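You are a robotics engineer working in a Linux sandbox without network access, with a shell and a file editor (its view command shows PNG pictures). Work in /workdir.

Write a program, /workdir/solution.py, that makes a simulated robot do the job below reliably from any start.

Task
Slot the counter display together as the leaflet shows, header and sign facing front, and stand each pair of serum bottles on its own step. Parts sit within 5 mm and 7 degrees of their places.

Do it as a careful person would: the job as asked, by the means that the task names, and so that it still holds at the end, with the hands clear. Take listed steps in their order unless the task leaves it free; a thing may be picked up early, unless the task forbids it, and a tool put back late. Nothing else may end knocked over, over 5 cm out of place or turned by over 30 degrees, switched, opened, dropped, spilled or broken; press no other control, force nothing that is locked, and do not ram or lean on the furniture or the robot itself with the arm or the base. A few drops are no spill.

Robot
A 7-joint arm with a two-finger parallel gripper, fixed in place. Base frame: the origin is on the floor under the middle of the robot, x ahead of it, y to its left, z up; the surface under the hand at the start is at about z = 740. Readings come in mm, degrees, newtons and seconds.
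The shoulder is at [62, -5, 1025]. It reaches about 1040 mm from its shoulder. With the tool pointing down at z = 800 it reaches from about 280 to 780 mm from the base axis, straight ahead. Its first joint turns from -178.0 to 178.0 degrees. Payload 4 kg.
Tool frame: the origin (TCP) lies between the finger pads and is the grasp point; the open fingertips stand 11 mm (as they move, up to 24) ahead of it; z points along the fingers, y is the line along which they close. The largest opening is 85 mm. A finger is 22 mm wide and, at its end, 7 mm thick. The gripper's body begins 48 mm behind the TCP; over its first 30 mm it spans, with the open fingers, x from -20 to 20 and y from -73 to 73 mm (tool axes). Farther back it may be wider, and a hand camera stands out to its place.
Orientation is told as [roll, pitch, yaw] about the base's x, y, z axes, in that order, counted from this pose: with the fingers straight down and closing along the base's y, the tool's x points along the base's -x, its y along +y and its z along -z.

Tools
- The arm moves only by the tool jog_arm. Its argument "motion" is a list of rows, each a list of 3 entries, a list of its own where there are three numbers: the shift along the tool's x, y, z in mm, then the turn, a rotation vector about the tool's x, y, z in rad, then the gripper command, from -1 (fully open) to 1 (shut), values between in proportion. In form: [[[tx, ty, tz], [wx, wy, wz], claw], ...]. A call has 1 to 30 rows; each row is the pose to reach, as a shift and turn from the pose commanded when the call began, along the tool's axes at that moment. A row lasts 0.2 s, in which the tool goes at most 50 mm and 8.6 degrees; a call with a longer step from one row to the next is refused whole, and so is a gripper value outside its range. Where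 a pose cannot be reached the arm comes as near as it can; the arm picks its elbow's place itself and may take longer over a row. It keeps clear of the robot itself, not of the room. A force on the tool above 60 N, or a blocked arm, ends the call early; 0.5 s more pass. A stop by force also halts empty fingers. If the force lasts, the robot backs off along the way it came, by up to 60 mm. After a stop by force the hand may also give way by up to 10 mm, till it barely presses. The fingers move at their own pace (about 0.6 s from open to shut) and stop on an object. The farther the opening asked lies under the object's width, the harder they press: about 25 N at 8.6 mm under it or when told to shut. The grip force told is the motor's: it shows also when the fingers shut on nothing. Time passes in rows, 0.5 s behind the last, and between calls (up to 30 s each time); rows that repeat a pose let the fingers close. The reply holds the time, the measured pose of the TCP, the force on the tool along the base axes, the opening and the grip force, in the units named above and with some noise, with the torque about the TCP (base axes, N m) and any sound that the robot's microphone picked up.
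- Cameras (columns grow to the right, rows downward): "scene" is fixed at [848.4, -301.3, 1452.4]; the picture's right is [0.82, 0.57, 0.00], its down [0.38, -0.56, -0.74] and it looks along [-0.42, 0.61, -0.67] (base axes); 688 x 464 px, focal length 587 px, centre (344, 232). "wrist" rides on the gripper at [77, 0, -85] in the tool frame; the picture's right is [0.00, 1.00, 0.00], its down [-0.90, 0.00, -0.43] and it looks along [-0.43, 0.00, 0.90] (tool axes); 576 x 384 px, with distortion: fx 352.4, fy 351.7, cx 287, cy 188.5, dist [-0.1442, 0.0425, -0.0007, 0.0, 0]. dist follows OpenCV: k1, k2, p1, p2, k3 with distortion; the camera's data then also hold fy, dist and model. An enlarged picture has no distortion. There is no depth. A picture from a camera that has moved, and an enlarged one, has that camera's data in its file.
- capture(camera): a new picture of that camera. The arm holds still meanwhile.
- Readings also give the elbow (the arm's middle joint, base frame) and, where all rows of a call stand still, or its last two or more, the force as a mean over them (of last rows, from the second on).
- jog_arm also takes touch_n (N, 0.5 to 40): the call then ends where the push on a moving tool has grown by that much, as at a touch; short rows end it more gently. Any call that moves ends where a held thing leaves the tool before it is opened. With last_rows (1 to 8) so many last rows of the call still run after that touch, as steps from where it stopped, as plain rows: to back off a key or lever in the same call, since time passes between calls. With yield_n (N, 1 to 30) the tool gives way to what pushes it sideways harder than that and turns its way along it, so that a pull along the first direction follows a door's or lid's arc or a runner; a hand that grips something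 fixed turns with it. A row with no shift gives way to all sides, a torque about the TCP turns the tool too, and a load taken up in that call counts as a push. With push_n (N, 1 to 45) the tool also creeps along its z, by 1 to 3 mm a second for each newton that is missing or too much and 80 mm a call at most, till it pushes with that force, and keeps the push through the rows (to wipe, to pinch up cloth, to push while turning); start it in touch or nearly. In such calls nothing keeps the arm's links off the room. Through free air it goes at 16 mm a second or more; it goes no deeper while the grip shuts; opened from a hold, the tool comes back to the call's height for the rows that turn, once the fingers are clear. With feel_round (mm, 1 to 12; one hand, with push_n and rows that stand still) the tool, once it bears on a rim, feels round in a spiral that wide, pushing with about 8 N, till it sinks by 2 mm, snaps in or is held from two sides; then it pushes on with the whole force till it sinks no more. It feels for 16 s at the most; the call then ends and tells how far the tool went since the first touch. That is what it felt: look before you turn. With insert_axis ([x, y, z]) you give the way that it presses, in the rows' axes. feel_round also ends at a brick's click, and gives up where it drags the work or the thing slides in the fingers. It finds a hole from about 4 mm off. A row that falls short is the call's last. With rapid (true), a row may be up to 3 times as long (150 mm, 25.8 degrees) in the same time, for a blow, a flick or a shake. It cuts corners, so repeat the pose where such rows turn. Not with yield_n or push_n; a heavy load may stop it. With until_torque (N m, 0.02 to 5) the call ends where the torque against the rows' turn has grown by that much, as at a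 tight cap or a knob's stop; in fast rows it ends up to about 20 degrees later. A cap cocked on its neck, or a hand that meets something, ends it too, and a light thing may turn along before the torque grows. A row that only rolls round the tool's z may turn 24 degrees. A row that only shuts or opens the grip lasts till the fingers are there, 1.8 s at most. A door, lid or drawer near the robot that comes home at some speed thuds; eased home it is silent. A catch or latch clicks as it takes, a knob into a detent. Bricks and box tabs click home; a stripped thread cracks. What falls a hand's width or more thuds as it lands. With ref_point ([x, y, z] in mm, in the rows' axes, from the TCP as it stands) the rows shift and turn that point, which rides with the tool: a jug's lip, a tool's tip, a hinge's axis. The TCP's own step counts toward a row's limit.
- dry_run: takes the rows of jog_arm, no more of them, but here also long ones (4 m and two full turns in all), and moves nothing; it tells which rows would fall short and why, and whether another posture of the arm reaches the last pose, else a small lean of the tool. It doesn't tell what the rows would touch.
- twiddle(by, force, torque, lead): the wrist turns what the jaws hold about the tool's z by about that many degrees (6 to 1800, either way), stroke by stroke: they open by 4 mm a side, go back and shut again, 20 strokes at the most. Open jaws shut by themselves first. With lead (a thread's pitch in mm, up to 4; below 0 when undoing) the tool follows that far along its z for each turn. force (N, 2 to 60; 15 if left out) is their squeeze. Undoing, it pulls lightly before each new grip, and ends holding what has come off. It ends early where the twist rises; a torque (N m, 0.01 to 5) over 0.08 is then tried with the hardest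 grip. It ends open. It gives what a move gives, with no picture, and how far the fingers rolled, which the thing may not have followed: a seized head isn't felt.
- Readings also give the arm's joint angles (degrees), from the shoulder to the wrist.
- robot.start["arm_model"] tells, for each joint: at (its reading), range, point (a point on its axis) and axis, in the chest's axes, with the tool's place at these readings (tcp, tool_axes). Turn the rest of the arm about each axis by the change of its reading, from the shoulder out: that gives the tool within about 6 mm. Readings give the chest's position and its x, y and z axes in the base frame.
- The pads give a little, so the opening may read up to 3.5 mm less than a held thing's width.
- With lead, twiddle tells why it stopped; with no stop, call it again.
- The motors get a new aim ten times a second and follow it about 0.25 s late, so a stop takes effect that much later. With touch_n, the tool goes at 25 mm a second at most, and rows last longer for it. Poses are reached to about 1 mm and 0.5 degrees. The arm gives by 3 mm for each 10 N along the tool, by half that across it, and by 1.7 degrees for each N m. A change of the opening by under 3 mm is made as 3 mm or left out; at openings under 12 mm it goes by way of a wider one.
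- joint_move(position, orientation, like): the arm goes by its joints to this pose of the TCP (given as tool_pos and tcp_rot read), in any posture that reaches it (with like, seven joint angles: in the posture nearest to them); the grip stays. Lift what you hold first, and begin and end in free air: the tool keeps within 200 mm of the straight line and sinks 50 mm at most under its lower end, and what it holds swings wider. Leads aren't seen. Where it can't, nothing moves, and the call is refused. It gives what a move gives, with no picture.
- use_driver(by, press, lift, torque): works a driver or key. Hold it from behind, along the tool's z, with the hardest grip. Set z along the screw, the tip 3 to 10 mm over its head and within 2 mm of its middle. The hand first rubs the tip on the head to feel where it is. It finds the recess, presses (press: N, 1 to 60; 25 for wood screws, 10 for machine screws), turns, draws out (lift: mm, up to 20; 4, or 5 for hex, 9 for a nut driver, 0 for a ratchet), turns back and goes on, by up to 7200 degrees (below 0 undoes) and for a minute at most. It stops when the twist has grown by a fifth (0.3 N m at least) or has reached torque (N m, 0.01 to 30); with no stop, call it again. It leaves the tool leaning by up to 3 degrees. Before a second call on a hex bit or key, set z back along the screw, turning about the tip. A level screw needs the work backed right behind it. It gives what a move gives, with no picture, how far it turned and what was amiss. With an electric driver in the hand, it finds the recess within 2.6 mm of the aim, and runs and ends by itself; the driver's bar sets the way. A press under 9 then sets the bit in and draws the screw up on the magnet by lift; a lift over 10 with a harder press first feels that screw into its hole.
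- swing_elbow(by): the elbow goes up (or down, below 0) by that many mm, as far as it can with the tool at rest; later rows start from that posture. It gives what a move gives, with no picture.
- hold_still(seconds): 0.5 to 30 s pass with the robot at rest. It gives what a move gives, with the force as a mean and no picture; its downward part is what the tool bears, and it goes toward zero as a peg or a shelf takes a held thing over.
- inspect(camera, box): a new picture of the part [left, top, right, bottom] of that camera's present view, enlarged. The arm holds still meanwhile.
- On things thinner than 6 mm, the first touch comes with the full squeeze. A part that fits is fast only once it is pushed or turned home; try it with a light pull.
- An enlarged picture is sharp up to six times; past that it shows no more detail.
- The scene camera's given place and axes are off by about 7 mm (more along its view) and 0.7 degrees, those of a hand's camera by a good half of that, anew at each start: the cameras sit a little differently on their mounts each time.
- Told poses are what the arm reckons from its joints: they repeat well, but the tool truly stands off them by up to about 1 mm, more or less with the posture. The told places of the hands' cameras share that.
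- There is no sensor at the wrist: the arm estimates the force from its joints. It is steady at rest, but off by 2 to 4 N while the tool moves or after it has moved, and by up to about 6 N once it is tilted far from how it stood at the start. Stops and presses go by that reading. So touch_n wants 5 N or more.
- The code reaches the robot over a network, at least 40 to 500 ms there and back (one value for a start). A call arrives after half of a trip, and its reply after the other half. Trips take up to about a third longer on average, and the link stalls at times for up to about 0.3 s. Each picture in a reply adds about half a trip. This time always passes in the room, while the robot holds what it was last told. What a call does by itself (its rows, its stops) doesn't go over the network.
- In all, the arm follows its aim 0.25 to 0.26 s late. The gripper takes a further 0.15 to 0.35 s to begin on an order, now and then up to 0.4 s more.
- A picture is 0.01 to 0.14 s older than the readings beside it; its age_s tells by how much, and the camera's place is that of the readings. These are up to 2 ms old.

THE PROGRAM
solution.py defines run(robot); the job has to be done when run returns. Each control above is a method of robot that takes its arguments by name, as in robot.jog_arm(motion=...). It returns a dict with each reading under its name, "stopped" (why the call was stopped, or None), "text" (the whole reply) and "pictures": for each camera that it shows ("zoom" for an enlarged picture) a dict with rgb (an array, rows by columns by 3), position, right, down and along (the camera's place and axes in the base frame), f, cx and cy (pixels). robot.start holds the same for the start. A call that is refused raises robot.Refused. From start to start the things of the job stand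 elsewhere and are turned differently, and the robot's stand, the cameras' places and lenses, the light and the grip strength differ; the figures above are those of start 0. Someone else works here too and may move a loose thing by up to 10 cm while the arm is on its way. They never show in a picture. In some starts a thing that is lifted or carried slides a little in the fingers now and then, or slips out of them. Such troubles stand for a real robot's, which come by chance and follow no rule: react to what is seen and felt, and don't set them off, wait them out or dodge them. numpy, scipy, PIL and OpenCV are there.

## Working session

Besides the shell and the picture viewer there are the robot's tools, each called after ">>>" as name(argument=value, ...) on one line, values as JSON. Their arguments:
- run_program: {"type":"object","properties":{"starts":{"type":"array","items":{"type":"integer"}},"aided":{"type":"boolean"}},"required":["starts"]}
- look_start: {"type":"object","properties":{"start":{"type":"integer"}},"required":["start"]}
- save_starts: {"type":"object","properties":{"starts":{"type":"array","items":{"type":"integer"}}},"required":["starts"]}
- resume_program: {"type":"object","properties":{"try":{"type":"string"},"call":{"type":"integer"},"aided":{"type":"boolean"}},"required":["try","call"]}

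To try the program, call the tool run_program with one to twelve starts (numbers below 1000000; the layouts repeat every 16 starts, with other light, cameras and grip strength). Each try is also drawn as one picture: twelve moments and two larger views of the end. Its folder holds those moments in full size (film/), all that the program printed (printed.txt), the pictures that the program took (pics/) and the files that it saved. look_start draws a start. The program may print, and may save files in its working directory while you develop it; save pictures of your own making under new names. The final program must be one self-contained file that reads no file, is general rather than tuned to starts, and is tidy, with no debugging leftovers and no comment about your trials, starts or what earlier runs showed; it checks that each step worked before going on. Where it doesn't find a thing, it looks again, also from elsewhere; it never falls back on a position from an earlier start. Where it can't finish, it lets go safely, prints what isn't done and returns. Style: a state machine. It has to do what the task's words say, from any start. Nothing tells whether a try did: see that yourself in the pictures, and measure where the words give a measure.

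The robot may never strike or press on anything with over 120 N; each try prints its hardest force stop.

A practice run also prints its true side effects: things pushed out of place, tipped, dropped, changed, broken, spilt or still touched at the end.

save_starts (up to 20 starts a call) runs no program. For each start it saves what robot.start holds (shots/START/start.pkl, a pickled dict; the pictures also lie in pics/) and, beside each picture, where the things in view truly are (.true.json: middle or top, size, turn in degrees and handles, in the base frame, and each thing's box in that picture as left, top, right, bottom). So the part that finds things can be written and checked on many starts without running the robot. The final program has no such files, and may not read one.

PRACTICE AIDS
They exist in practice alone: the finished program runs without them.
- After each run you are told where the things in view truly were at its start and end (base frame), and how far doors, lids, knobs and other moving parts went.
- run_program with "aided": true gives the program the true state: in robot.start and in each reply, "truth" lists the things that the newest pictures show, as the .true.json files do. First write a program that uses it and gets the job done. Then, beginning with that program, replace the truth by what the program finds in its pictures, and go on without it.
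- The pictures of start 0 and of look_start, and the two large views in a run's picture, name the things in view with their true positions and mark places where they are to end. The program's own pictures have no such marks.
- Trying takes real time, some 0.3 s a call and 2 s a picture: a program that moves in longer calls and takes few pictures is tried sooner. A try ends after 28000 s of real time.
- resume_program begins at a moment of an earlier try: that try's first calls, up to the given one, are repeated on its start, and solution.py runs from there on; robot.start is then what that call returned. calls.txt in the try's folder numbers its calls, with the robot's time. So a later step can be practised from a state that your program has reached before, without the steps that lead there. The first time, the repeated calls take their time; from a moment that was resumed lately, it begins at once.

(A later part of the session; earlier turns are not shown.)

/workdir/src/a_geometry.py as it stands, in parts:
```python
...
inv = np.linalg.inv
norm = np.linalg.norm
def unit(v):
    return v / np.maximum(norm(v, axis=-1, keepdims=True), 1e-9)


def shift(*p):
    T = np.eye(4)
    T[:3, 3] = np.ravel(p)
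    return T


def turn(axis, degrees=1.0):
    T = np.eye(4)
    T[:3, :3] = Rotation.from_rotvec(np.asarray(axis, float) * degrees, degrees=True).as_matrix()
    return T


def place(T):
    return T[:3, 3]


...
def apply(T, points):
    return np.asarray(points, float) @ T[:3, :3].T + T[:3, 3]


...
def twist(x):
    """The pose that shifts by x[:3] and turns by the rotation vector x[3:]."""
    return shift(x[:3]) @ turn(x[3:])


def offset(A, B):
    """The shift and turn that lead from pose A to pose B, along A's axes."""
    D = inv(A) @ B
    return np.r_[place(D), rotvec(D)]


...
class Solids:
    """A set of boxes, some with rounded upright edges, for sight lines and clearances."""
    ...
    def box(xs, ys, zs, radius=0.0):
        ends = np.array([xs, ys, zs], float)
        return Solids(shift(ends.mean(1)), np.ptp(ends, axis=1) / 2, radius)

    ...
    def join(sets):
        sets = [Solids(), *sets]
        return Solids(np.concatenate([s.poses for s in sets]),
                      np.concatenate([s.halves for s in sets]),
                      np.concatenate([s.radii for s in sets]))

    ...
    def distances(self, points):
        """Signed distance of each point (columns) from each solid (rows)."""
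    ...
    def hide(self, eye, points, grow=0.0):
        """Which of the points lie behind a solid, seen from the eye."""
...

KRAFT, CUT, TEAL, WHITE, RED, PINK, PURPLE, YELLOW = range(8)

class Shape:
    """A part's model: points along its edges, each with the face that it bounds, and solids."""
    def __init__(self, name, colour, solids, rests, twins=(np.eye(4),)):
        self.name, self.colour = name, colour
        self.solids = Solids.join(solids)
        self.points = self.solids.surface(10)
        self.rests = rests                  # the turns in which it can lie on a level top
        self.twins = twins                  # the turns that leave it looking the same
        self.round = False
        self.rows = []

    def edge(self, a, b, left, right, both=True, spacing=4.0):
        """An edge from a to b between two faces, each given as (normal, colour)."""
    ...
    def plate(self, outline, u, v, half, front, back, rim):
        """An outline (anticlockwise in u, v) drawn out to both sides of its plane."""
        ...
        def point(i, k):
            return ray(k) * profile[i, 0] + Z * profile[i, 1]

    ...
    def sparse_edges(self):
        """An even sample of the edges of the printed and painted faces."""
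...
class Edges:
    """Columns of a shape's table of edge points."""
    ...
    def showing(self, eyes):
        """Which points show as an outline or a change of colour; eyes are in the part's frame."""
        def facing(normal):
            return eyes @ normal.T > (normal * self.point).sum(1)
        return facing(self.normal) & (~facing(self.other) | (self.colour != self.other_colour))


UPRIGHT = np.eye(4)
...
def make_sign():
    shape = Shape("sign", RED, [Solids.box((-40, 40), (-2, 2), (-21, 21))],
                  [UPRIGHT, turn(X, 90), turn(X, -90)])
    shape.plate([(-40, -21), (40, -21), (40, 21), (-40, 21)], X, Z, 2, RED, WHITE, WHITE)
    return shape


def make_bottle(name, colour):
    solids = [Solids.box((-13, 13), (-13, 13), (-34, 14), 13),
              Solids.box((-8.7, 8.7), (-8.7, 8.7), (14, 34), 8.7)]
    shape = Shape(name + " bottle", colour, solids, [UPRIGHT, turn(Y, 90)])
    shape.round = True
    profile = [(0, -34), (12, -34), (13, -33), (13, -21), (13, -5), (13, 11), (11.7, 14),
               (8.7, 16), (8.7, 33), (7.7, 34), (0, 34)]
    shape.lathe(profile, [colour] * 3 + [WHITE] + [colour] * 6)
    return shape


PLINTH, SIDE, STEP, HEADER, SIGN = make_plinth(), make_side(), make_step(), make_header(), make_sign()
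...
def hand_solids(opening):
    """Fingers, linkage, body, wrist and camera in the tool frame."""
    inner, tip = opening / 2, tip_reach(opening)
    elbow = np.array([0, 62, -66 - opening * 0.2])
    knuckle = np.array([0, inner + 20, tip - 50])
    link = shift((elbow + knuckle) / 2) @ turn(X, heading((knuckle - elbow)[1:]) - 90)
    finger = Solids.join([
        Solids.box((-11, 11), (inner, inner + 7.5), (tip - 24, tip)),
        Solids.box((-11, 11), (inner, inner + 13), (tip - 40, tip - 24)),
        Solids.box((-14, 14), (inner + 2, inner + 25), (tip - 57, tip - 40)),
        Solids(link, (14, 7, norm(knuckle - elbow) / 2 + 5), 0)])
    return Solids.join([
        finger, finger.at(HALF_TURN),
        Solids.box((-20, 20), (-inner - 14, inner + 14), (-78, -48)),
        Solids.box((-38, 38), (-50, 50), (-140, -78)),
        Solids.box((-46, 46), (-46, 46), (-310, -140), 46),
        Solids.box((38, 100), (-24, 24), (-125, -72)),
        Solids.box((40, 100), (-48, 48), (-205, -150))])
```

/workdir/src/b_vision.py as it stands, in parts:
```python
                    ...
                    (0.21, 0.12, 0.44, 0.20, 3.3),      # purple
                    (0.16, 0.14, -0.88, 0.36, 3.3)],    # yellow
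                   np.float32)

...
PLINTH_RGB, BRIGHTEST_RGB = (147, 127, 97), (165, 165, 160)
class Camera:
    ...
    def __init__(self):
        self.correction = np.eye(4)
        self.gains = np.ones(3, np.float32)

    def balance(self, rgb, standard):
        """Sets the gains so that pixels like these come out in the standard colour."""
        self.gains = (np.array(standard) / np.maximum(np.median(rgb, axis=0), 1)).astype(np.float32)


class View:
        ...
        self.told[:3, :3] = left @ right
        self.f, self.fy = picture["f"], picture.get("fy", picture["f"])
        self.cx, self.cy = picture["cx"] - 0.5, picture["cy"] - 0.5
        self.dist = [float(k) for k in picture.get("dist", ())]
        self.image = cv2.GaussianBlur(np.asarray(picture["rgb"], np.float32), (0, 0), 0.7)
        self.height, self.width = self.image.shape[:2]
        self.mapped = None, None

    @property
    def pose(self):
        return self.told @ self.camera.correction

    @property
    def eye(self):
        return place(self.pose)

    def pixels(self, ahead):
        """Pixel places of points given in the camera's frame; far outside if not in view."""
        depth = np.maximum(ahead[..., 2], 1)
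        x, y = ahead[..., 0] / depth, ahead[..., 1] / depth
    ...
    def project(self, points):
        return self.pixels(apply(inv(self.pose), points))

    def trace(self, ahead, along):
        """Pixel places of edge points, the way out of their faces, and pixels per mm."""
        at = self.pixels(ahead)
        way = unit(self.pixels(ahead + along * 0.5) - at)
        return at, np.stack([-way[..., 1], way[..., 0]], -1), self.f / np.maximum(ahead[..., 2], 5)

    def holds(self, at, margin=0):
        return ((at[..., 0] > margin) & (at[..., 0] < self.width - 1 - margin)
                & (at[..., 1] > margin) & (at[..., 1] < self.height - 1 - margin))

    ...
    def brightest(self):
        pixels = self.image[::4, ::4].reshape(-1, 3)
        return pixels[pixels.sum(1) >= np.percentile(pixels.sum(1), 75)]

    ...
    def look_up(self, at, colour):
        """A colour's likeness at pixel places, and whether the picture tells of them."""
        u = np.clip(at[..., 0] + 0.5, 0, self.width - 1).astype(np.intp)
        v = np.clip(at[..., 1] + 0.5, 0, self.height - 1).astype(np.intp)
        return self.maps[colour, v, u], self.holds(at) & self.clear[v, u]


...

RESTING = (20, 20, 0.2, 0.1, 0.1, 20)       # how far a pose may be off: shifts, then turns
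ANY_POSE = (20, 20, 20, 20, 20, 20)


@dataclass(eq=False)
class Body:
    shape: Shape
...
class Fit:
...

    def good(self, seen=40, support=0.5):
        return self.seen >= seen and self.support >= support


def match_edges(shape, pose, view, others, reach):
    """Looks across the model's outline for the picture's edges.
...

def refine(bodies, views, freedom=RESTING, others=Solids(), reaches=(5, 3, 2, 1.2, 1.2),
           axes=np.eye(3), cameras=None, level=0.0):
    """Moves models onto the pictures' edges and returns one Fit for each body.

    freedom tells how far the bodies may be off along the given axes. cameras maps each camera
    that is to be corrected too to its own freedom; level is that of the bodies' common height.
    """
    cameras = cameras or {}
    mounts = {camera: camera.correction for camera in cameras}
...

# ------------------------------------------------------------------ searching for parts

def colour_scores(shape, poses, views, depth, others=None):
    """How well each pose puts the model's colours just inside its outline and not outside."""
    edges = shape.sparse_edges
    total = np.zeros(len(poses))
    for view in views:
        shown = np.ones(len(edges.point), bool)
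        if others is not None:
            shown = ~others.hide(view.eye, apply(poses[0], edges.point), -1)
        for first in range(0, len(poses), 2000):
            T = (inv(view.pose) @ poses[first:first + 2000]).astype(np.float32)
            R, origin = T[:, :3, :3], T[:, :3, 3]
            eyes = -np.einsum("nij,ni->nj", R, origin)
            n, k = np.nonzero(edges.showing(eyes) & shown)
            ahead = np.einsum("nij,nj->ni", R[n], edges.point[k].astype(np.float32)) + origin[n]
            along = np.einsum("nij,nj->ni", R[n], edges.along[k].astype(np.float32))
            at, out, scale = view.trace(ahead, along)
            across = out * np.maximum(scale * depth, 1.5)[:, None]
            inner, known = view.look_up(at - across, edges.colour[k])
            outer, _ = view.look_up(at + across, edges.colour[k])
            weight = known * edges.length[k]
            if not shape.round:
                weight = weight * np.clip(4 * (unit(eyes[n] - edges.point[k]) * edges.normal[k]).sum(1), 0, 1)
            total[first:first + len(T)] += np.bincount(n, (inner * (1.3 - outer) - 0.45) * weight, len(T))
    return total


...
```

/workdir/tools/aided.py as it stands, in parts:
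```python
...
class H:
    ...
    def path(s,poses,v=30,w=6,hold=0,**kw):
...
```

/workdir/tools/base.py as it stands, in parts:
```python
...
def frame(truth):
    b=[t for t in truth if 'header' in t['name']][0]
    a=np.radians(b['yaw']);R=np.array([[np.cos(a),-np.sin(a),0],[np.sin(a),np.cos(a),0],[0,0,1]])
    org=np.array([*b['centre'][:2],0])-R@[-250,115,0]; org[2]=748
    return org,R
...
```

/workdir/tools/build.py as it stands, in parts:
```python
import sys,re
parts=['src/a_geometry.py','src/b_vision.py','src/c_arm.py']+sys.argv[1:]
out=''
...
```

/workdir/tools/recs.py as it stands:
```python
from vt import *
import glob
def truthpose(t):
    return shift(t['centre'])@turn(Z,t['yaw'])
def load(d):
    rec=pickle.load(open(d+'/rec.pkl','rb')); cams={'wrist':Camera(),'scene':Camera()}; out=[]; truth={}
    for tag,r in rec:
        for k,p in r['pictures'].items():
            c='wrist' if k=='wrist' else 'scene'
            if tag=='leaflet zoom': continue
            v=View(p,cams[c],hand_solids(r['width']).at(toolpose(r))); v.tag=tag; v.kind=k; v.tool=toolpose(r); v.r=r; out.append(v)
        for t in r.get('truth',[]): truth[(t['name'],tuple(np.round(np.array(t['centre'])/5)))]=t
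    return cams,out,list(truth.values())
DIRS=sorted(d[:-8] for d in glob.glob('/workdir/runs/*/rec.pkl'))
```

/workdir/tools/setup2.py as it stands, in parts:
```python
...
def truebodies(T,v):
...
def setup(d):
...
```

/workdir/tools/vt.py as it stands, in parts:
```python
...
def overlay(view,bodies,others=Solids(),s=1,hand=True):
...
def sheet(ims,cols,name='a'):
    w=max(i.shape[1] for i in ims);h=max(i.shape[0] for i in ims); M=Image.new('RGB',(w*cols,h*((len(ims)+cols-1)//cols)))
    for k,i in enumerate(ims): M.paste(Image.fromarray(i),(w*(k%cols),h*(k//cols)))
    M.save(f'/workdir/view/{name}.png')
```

View /workdir/view/a.png

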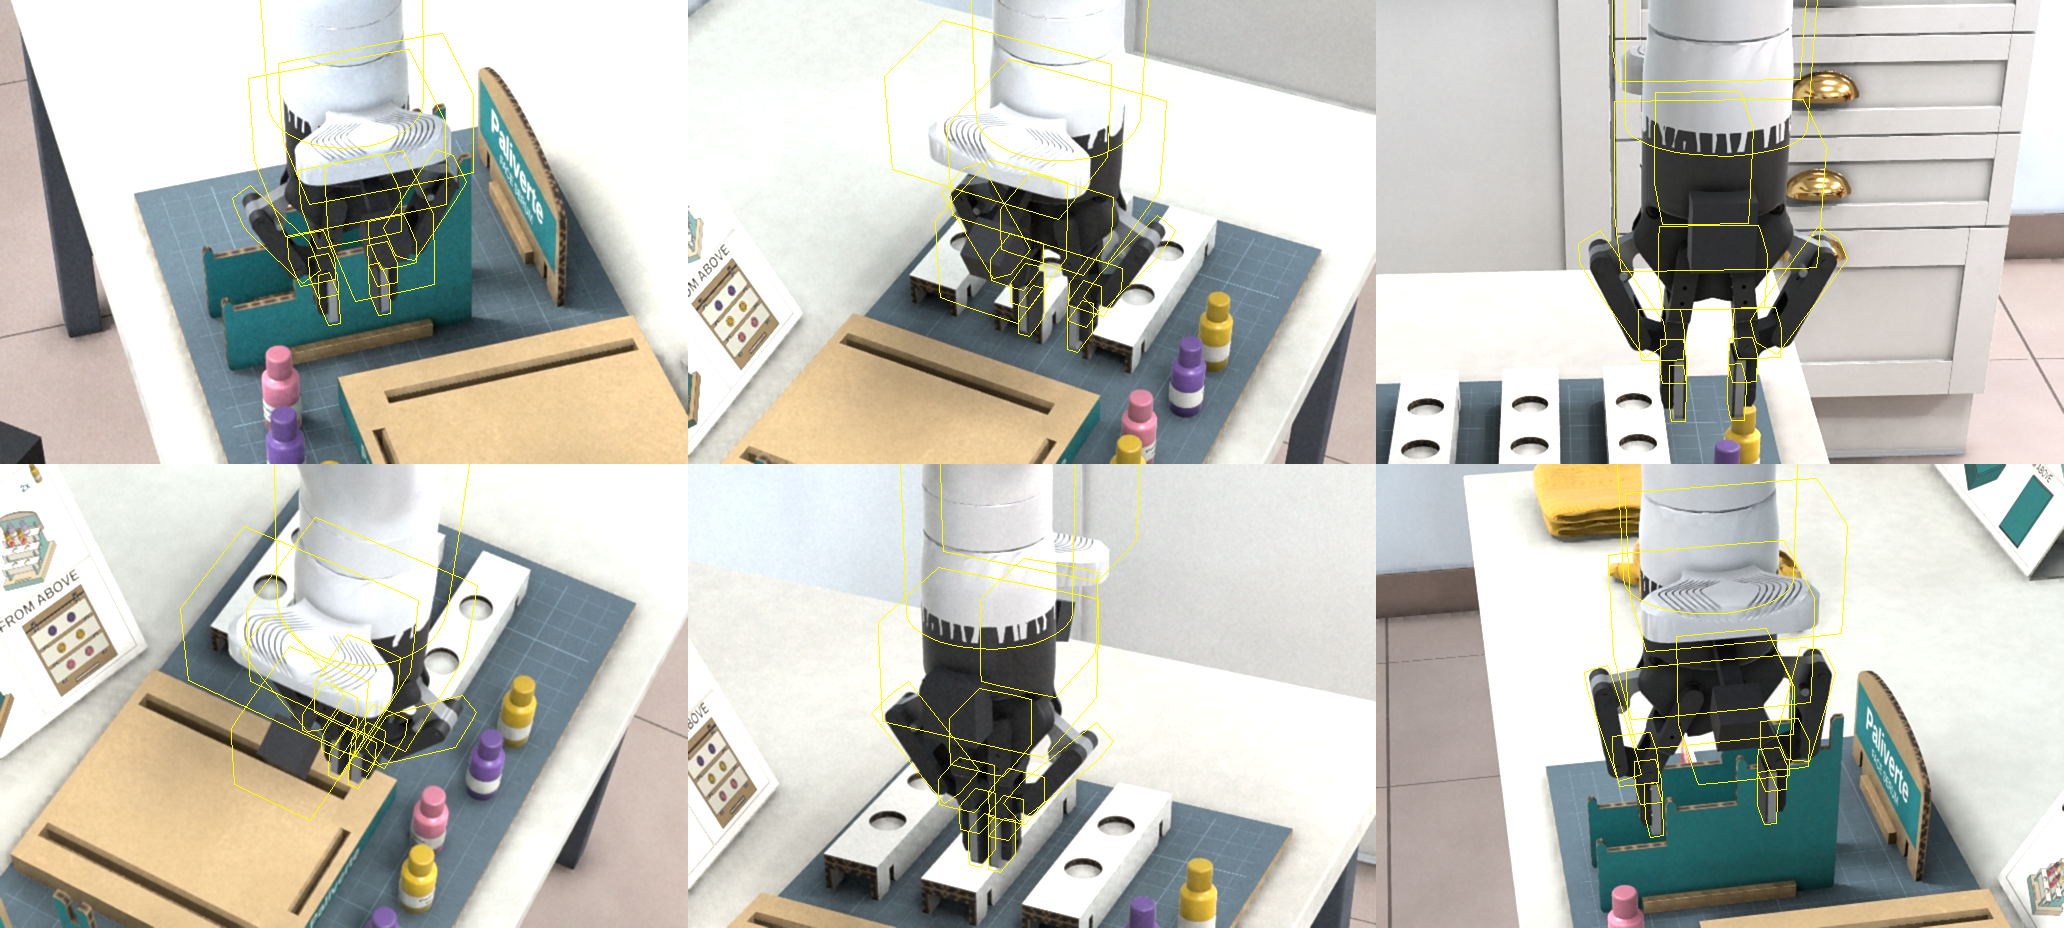

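```bash
cd /workdir; cat > /tmp/q.py <<'E'
import sys; sys.path.insert(0,'/workdir/tools')
from setup2 import *
ims=[]
for d,k in ((DIRS[2],-1),(DIRS[5],-1),(DIRS[4],-1)):
    cams,V,W,T,B=setup(d)
    v=[v for v in V if v.tag=='hand'][0]
    bs=[b for b in B if b.shape.round and v.holds(v.project(b.points),3).all()]
    b=max(bs,key=lambda b:place(b.pose)@[1,-1,0]); b.pose=refine([b],[v],reaches=(3,2,1.2))[0].pose
    c=v.project(place(b.pose)[None])[0].round().astype(int); s=7
    crop=lambda im: im[max(c[1]-50,0)*s:(c[1]+50)*s,(c[0]-28)*s:(c[0]+28)*s]
    ims.append(crop(cv2.resize(np.clip(v.image*1.3,0,255).astype(np.uint8),None,fx=s,fy=s,interpolation=cv2.INTER_CUBIC)))
    ims.append(crop(cv2.dilate(overlay(v,[b],s=s,hand=False),np.ones((2,2)))))
sheet(ims,6)
E
python /tmp/q.py
```

```text
Traceback (most recent call last):
  File "/tmp/q.py", line 8, in <module>
    b=max(bs,key=lambda b:place(b.pose)@[1,-1,0]); b.pose=refine([b],[v],reaches=(3,2,1.2))[0].pose
ValueError: max() iterable argument is empty
```

View /workdir/view/a.png

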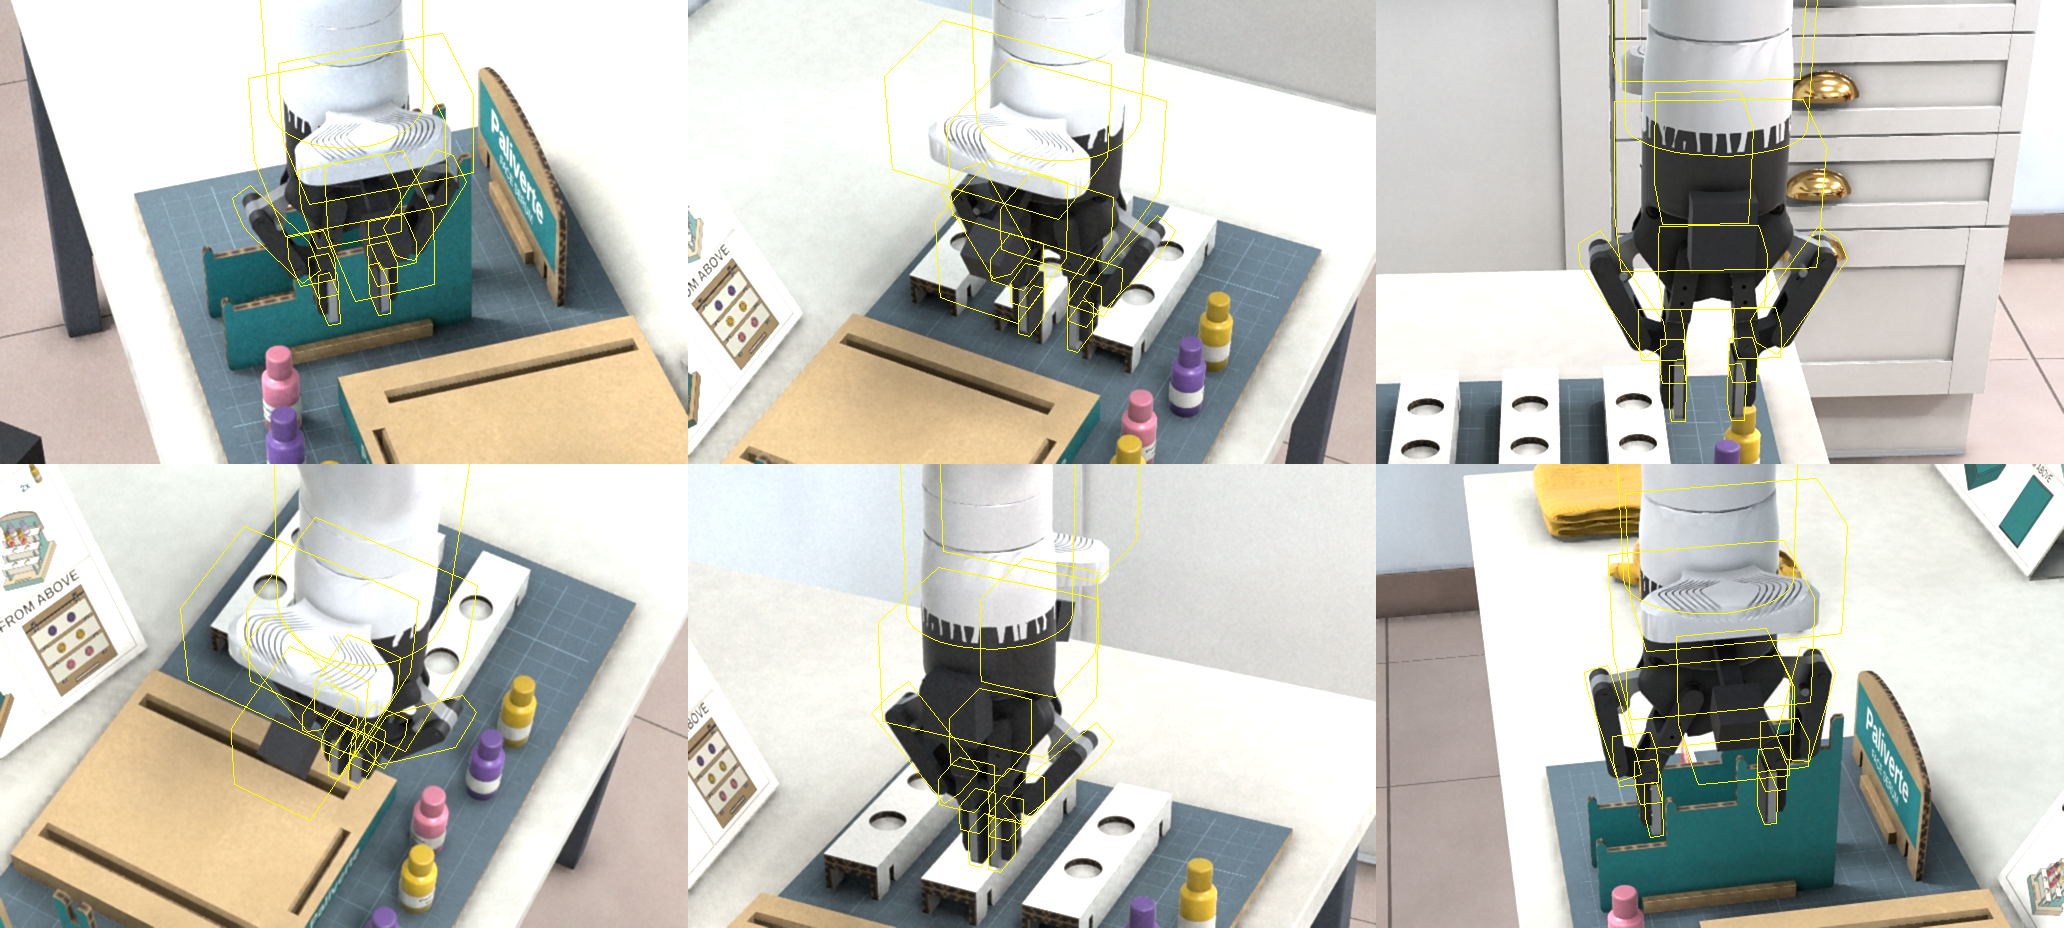

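```bash
cd /workdir; sed -i 's/((DIRS\[2\],-1),(DIRS\[5\],-1),(DIRS\[4\],-1))/((DIRS[2],-1),(DIRS[4],-1))/; s/sheet(ims,6)/sheet(ims,4)/' /tmp/q.py; python /tmp/q.py
```

```text
(no output)
```

View /workdir/view/a.png

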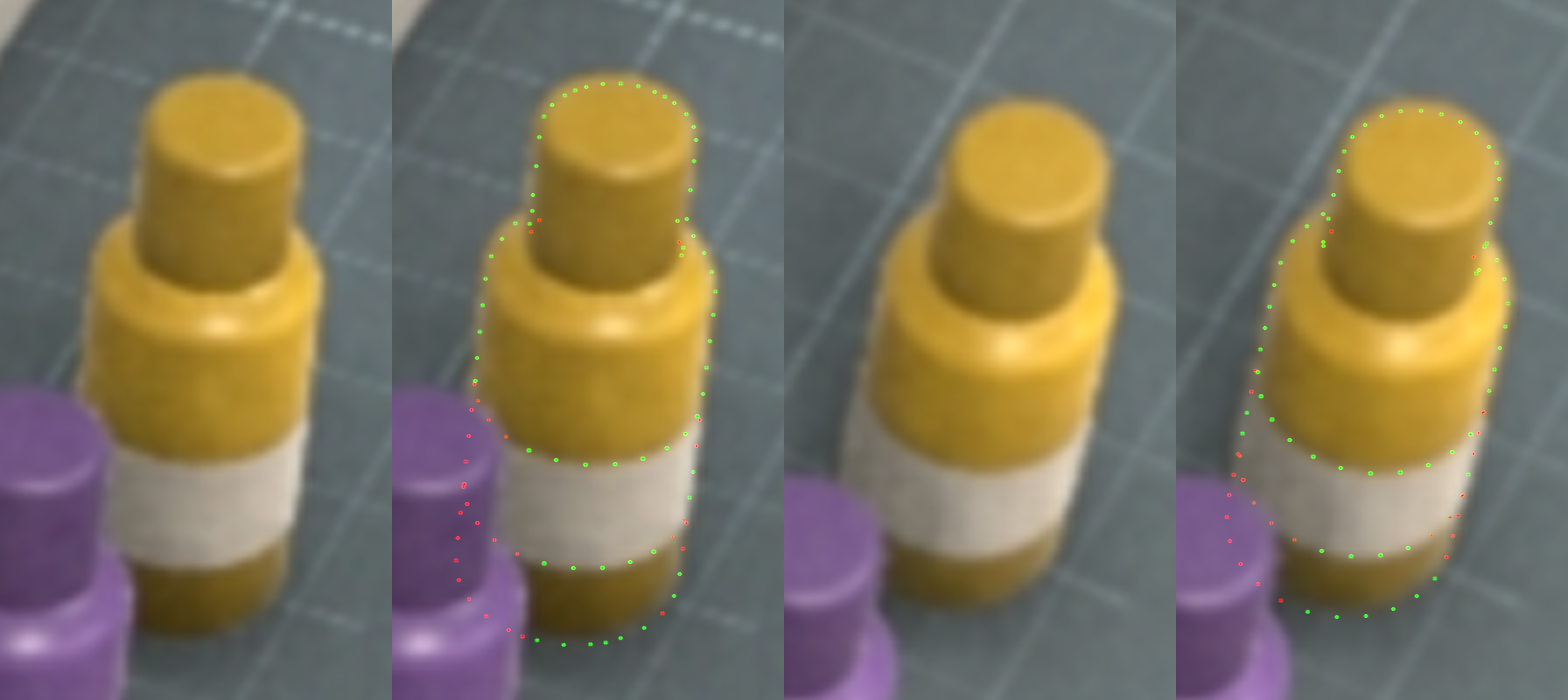

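```bash
cd /workdir; python - <<'E'
s=open('src/a_geometry.py').read()
s=s.replace('''    profile = [(0, -34), (12, -34), (13, -33), (13, -21), (13, -5), (13, 11), (11.7, 14),
               (8.7, 16), (8.7, 33), (7.7, 34), (0, 34)]
''','''    profile = [(0, -34), (11, -34), (13, -31.5), (13, -21), (13, -5), (13, 11), (12, 14),
               (9.1, 16), (9.1, 33.3), (8.4, 34), (0, 34)]
''').replace("Solids.box((-8.7, 8.7), (-8.7, 8.7), (14, 34), 8.7)","Solids.box((-9, 9), (-9, 9), (14, 34), 9)")
s=s.replace('''    shape = Shape(name + " bottle", colour, solids, [UPRIGHT, turn(Y, 90)])
''','''    spins = [turn(Z, spin) for spin in range(0, 360, 15)]
    shape = Shape(name + " bottle", colour, solids, [UPRIGHT, turn(Y, 90)], spins)
''')
s=s.replace("KRAFT, CUT, TEAL, WHITE, RED, PINK, PURPLE, YELLOW = range(8)","KRAFT, CUT, TEAL, WHITE, RED, PINK, PURPLE, YELLOW, BLACK = range(9)")
s=s.replace('''        Solids.box((38, 100), (-24, 24), (-125, -72)),
        Solids.box((40, 100), (-48, 48), (-205, -150))])''','''        Solids.box((38, 106), (-20, 20), (-125, -75)),
        Solids.box((40, 88), (-48, 48), (-190, -145))])


def finger_outline(opening):
    """The edges of both pads that the wrist camera sees against the background."""
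    inner, tip = opening / 2, 9.7
    shape = Shape("fingers", BLACK, [Solids.box((-1, 1), (-1, 1), (-61, -59))], [UPRIGHT])
    for side in (1, -1):
        pad, top, end = (-side * Y, BLACK), (X, BLACK), (Z, BLACK)
        edges = [((11, inner + 1.5, tip), (11, inner + 6, tip), top, end),
                 ((-8, inner, tip + 0.7), (8, inner, tip + 0.7), pad, end),
                 ((-11, inner, -22), (-11, inner, tip - 3), pad, (-X, BLACK))]
        for a, b, face, other in edges:
            a, b = np.multiply([a, b], (1, side, 1))
            if np.cross(face[0], b - a) @ other[0] > 0:
                a, b = b, a
            shape.edge(a, b, face, other, False, 1)
    return shape''')
open('src/a_geometry.py','w').write(s)

s=open('src/b_vision.py').read()
s=s.replace('''                    (0.16, 0.14, -0.88, 0.36, 3.3)],    # yellow
''','''                    (0.16, 0.14, -0.88, 0.36, 3.3),     # yellow
                    (0.00, 0.20, 0.00, 0.25, 0.0)],     # black
''')
s=s.replace('''        self.correction = np.eye(4)
        self.gains''','''        self.correction = np.eye(4)
        self.pivot = np.eye(4)              # the point in its frame that is known best
        self.gains''')
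a=s.index('RESTING = ('); b=s.index('@dataclass\nclass Fit')
s=s[:a]+'''RESTING = (20, 20, 0.5, 0.1, 0.1, 20)       # how far a pose may be off: shifts, then turns
ANY_POSE = (20, 20, 20, 20, 20, 20)


@dataclass(eq=False)
class Body:
    shape: Shape
    pose: np.ndarray

    @property
    def solids(self):
        return self.shape.solids.at(self.pose)

    @property
    def points(self):
        return apply(self.pose, self.shape.points)


class Play:
    """How far some bodies may be off together, along and about the axes of a frame."""

    def __init__(self, bodies, freedom, frame=None):
        self.bodies, self.freedom = bodies, freedom
        self.frame = shift(place(bodies[0].pose)) if frame is None else frame


'''+s[b:]
a=s.index('def refine('); b=s.index('# ------------------------------------------------------------------ searching')
s=s[:a]+'''def refine(bodies, views, plays, reaches, others=Solids(), cameras=None):
    """Moves models onto the pictures' edges and returns one Fit for each body.

    reaches tells how far to look in each round. cameras maps each camera that is to be
    corrected along with the bodies to its freedom.
    """
    cameras = cameras or {}
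    mounts = {camera: camera.correction for camera in cameras}
    block = {camera: len(plays) + k for k, camera in enumerate(cameras)}
    spread = np.concatenate([np.zeros(0), *(play.freedom for play in plays), *cameras.values()])
    prior = 1 / np.maximum(spread, 1e-3) ** 2
    x = np.zeros((len(spread) // 6, 6))

    def pose_of(body):
        pose = body.pose
        for play, change in zip(plays, x):
            if body in play.bodies:
                pose = play.frame @ twist(change) @ inv(play.frame) @ pose
        return pose

    def lever(frame, points, slope):
        return np.c_[slope @ frame[:3, :3], np.radians(np.cross(points - place(frame), slope)) @ frame[:3, :3]]

    for reach in reaches:
        poses = [pose_of(body) for body in bodies]
        solids = [body.shape.solids.at(pose) for body, pose in zip(bodies, poses)]
        rows, tally = [], np.zeros((len(bodies), 2))
        for k, (body, pose) in enumerate(zip(bodies, poses)):
            rest = Solids.join([others, *solids[:k], *solids[k + 1:]]).near(place(pose), 260)
            for view in views:
                found = match_edges(body.shape, pose, view, rest, reach)
                if found is None:
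                    continue
                points, slope, miss, error, quality, length = found
                J = np.zeros((len(miss), *x.shape))
                for n, play in enumerate(plays):
                    if body in play.bodies:
                        J[:, n] = lever(play.frame, points, slope)
                if view.camera in cameras:
                    J[:, block[view.camera]] = -lever(view.pose @ view.camera.pivot, points, slope)
                rows.append(np.c_[J.reshape(len(miss), -1), miss, error, quality ** 2 * length / 8])
                tally[k] += length.sum(), length @ ((quality > 0.25) & (np.abs(miss) < 0.5 + 2 * error))
        if not rows:
            break
        rows = np.concatenate(rows)
        J, (miss, error, weight) = rows[:, :-3], rows[:, -3:].T
        step = np.zeros(x.size)
        for width in (reach, reach / 2, reach / 3, reach / 4):
            w = weight / error ** 2 / (1 + ((miss - J @ step) / np.maximum(1.3 * error, width)) ** 2) ** 2
            step = np.linalg.solve(J.T @ (J * w[:, None]) + np.diag(prior), J.T @ (w * miss) - prior * x.ravel())
        x += step.reshape(x.shape)
        for camera, n in block.items():
            camera.correction = mounts[camera] @ camera.pivot @ twist(x[n]) @ inv(camera.pivot)
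    return [Fit(pose_of(body), seen, shown / max(seen, 1)) for body, (seen, shown) in zip(bodies, tally)]


def fit_one(shape, pose, views, freedom, others=Solids(), reaches=NEAR, frame=None):
    body = Body(shape, pose)
    return refine([body], views, [Play([body], freedom, frame)], reaches, others)[0]


'''+s[b:]
s=s.replace('''ANY_POSE = (20, 20, 20, 20, 20, 20)
''','''ANY_POSE = (20, 20, 20, 20, 20, 20)
NEAR = (3, 2, 1.2, 1.2)                     # how far to look for edges, round by round
FAR = (10, 7, 5, *NEAR)
''')
s=s.replace('''    def good(self, seen=40, support=0.5):
        return self.seen >= seen and self.support >= support
''','''    @property
    def merit(self):
        return self.seen * (self.support - 0.33)
''')
a=s.index('def colour_scores(')
s=s[:a]+'''def colour_scores(shape, poses, views, depth, others=None, stride=1):
    """How well each pose puts the model's colours just inside its outline and not outside."""
    edges = Edges(shape.sparse_edges.table[::stride])
    total = np.zeros(len(poses))
    for view in views:
        shown = np.ones(len(edges.point), bool)
        if others is not None:
            shown = ~others.hide(view.eye, apply(poses[0], edges.point), -1)
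        within = np.flatnonzero(view.holds(view.project(poses[:, :3, 3]), -60))
        for batch in np.array_split(within, len(within) // 2000 + 1):
            T = (inv(view.pose) @ poses[batch]).astype(np.float32)
            R, origin = T[:, :3, :3], T[:, :3, 3]
            eyes = -np.einsum("nij,ni->nj", R, origin)
            n, k = np.nonzero(edges.showing(eyes) & shown)
            ahead = np.einsum("nij,nj->ni", R[n], edges.point[k].astype(np.float32)) + origin[n]
            along = np.einsum("nij,nj->ni", R[n], edges.along[k].astype(np.float32))
            at, out, scale = view.trace(ahead, along)
            across = out * np.maximum(scale * depth, 1.5)[:, None]
            inner, known = view.look_up(at - across, edges.colour[k])
            outer, _ = view.look_up(at + across, edges.colour[k])
            weight = known * edges.length[k]
            if not shape.round:
                weight = weight * np.clip(4 * (unit(eyes[n] - edges.point[k]) * edges.normal[k]).sum(1), 0, 1)
            total[batch] += np.bincount(n, (inner * (1.3 - outer) - 0.45) * weight, len(T))
    return total


def climb(shape, pose, views, spread, others=None, rounds=6):
    """Improves a pose's colour score by trying ever smaller random changes."""
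    random = np.random.default_rng(0)
    best = pose[None]
    for k in range(rounds):
        change = random.normal(size=(160, 6)) * spread * 0.68 ** k
        change[:len(best)] = 0
        poses = best[np.arange(len(change)) % len(best)]
        poses[:, :3, :3] = Rotation.from_rotvec(change[:, 3:], degrees=True).as_matrix() @ poses[:, :3, :3]
        poses[:, :3, 3] += change[:, :3]
        scores = colour_scores(shape, poses, views, max(shape.band * 0.8 ** k, 1.5), others)
        best = poses[np.argsort(-scores)[:6]]
    return best[0]


def resting_poses(shape, rest, views, spots):
    """Poses in one way of lying, at those spots of a top where the part's colour stands out."""
    heights = apply(rest, shape.points)[:, 2]
    middles = spots - Z * heights.min()
    probes = middles + Z * (heights.max() if shape in (PLINTH, STEP) else 0)

    def colour_at(points):
        shown, known = np.swapaxes([view.look_up(view.project(points), shape.colour) for view in views], 0, 1)
        return (shown * known).sum(0) / (known.sum(0) + 0.5)

    near = 10 if shape in (SIGN, HEADER) else 0
    strength = np.max([colour_at(probes + step * near) for step in (X, -X, Y, -Y, Z, -Z)[:6 if near else 1]], 0)
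    if shape is STEP:
        strength -= np.min([colour_at(probes + turn(Z, a)[:3, 0] * 30) for a in range(0, 360, 45)], 0)
    order = np.argsort(-strength)[:900]
    middles = middles[order[strength[order] > 0.12]]
    span = 1 if shape.round and rest is UPRIGHT else 180 if shape is STEP and rest is UPRIGHT else 360
    turns = np.array([turn(Z, yaw) @ rest for yaw in range(0, span, 10)])
    poses = np.tile(turns, (len(middles), 1, 1))
    poses[:, :3, 3] = np.repeat(middles, len(turns), 0)
    return poses


def search(shape, views, spots, rests=(UPRIGHT,), others=Solids(), tilts=False, seeds=5):
    """Finds a part that rests at one of the spots; returns Fits, the likeliest first."""
    poses = np.concatenate([resting_poses(shape, rest, views, spots) for rest in rests])
    if len(others.poses) and len(poses):
        poses = poses[others.distances(poses[:, :3, 3]).min(0) > 0.5]
    if not len(poses):
        return []
    poses = poses[np.argsort(-colour_scores(shape, poses, views, shape.band, stride=5))[:3000]]
    scores = colour_scores(shape, poses, views, shape.band)
    fits = []
    while len(fits) < seeds and scores.max() > -np.inf:
        seed = poses[scores.argmax()]
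        alike = np.einsum("nij,ij->n", poses[:, :3, :3], seed[:3, :3]) > 2.6
        scores[alike & (norm(poses[:, :3, 3] - place(seed), axis=1) < 25)] = -np.inf
        pose = climb(shape, seed, views, (6, 6, 6, 7, 7, 7) if tilts else (5, 5, 0, 0, 0, 6), others)
        fits.append(fit_one(shape, pose, views, ANY_POSE if tilts else RESTING, others, (4, *NEAR)))
    return sorted(fits, key=lambda fit: -fit.merit)
'''
open('src/b_vision.py','w').write(s)
s=open('src/a_geometry.py').read()
s=s.replace('''        self.round = False
''','''        self.round = False
        self.band = 5.0                     # how far inside its outline its colours are looked for
''').replace('''    shape.plate([(-40, -21), (40, -21)''','''    shape.band = 3.0
    shape.plate([(-40, -21), (40, -21)''')
open('src/a_geometry.py','w').write(s)
E
cat > /tmp/q.py <<'E'
import sys,copy; sys.path.insert(0,'/workdir/tools')
from recs import *
from setup2 import truebodies
ims=[]
for d in DIRS:
    cams,V,T=load(d); W=[v for v in V if v.tag=='wrist']; cam=cams['wrist']
    cam.balance(W[0].brightest(),BRIGHTEST_RGB); B=truebodies(T,W)
    def cal(fr):
        fs=refine(B,W,[Play([b],(20,20,.2,.1,.1,20)) for b in B]+[Play(B,(0,0,3,0,0,0))],FAR,cameras={cam:fr})
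        for b,f in zip(B,fs): b.pose=f.pose
        return np.mean([f.support for f in fs])
    s0=cal((4,4,8,.5,.5,.5))
    v=copy.copy(W[0]); v.hand=Solids(); v.image=np.mean([w.image for w in W],0); F=finger_outline(np.mean([w.r['width'] for w in W]))
    f=fit_one(F,v.tool,[v],(20,20,20,0,0,0),reaches=FAR)
    c0=cam.correction; cam.correction=np.eye(4); f0=fit_one(F,v.tool,[v],(20,20,20,0,0,0),reaches=(14,*FAR))
    cam.correction=inv(v.told)@v.tool@inv(f0.pose)@v.pose; cam.pivot=shift(apply(inv(v.pose),place(v.tool)))
    s1=cal((.3,.3,.3,.5,.5,.5)); f1=fit_one(F,v.tool,[v],(20,20,20,0,0,0))
    print(d[-7:],offset(v.tool,f.pose)[:3],round(f.support,2),round(f0.support,2),'after',offset(v.tool,f1.pose)[:3],round(s0,3),round(s1,3),offset(c0,cam.correction),np.mean([place(b.pose)[2]-b.shape.points[:,2].max() for b in B]).round(1))
    ims.append(overlay(v,[Body(F,f1.pose)],s=3,hand=False)[215*3:375*3,100*3:480*3])
sheet(ims[1:3],1)
E
python /tmp/q.py
```

```text
start19 [-0.97  0.45  2.3 ] 0.95 0.95 after [-0.9   0.39  1.91] 0.757 0.762 [-0.07  0.12 -0.39  0.01  0.01  0.  ] 746.7
start32 [-1.67  0.38  1.87] 0.89 0.89 after [-1.3   0.39  1.18] 0.711 0.711 [ 0.01 -0.11 -0.75 -0.04  0.   -0.01] 747.7
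start33 [-1.62  0.    0.61] 0.93 0.95 after [-1.38 -0.    0.48] 0.727 0.73 [-0.01 -0.23 -0.2  -0.03  0.   -0.  ] 747.1
start34 [-0.96 -1.51  0.92] 0.96 0.96 after [-0.81 -1.28  0.69] 0.741 0.74 [ 0.3  -0.07 -0.27 -0.01 -0.04 -0.01] 747.1
start36 [ 0.92 -0.02  1.76] 0.92 0.92 after [0.76 0.   1.29] 0.735 0.736 [ 0.02  0.42 -0.38  0.04 -0.   -0.01] 747.5
start38 [-0.33  1.1   2.13] 0.9 0.9 after [-0.34  0.9   1.42] 0.711 0.715 [-0.29  0.35 -0.65  0.02  0.04 -0.01] 747.1
start41 [-0.3   0.37  2.24] 0.96 0.97 after [-0.33  0.35  1.58] 0.734 0.735 [-0.04  0.34 -0.59  0.02  0.01 -0.01] 747.2
```

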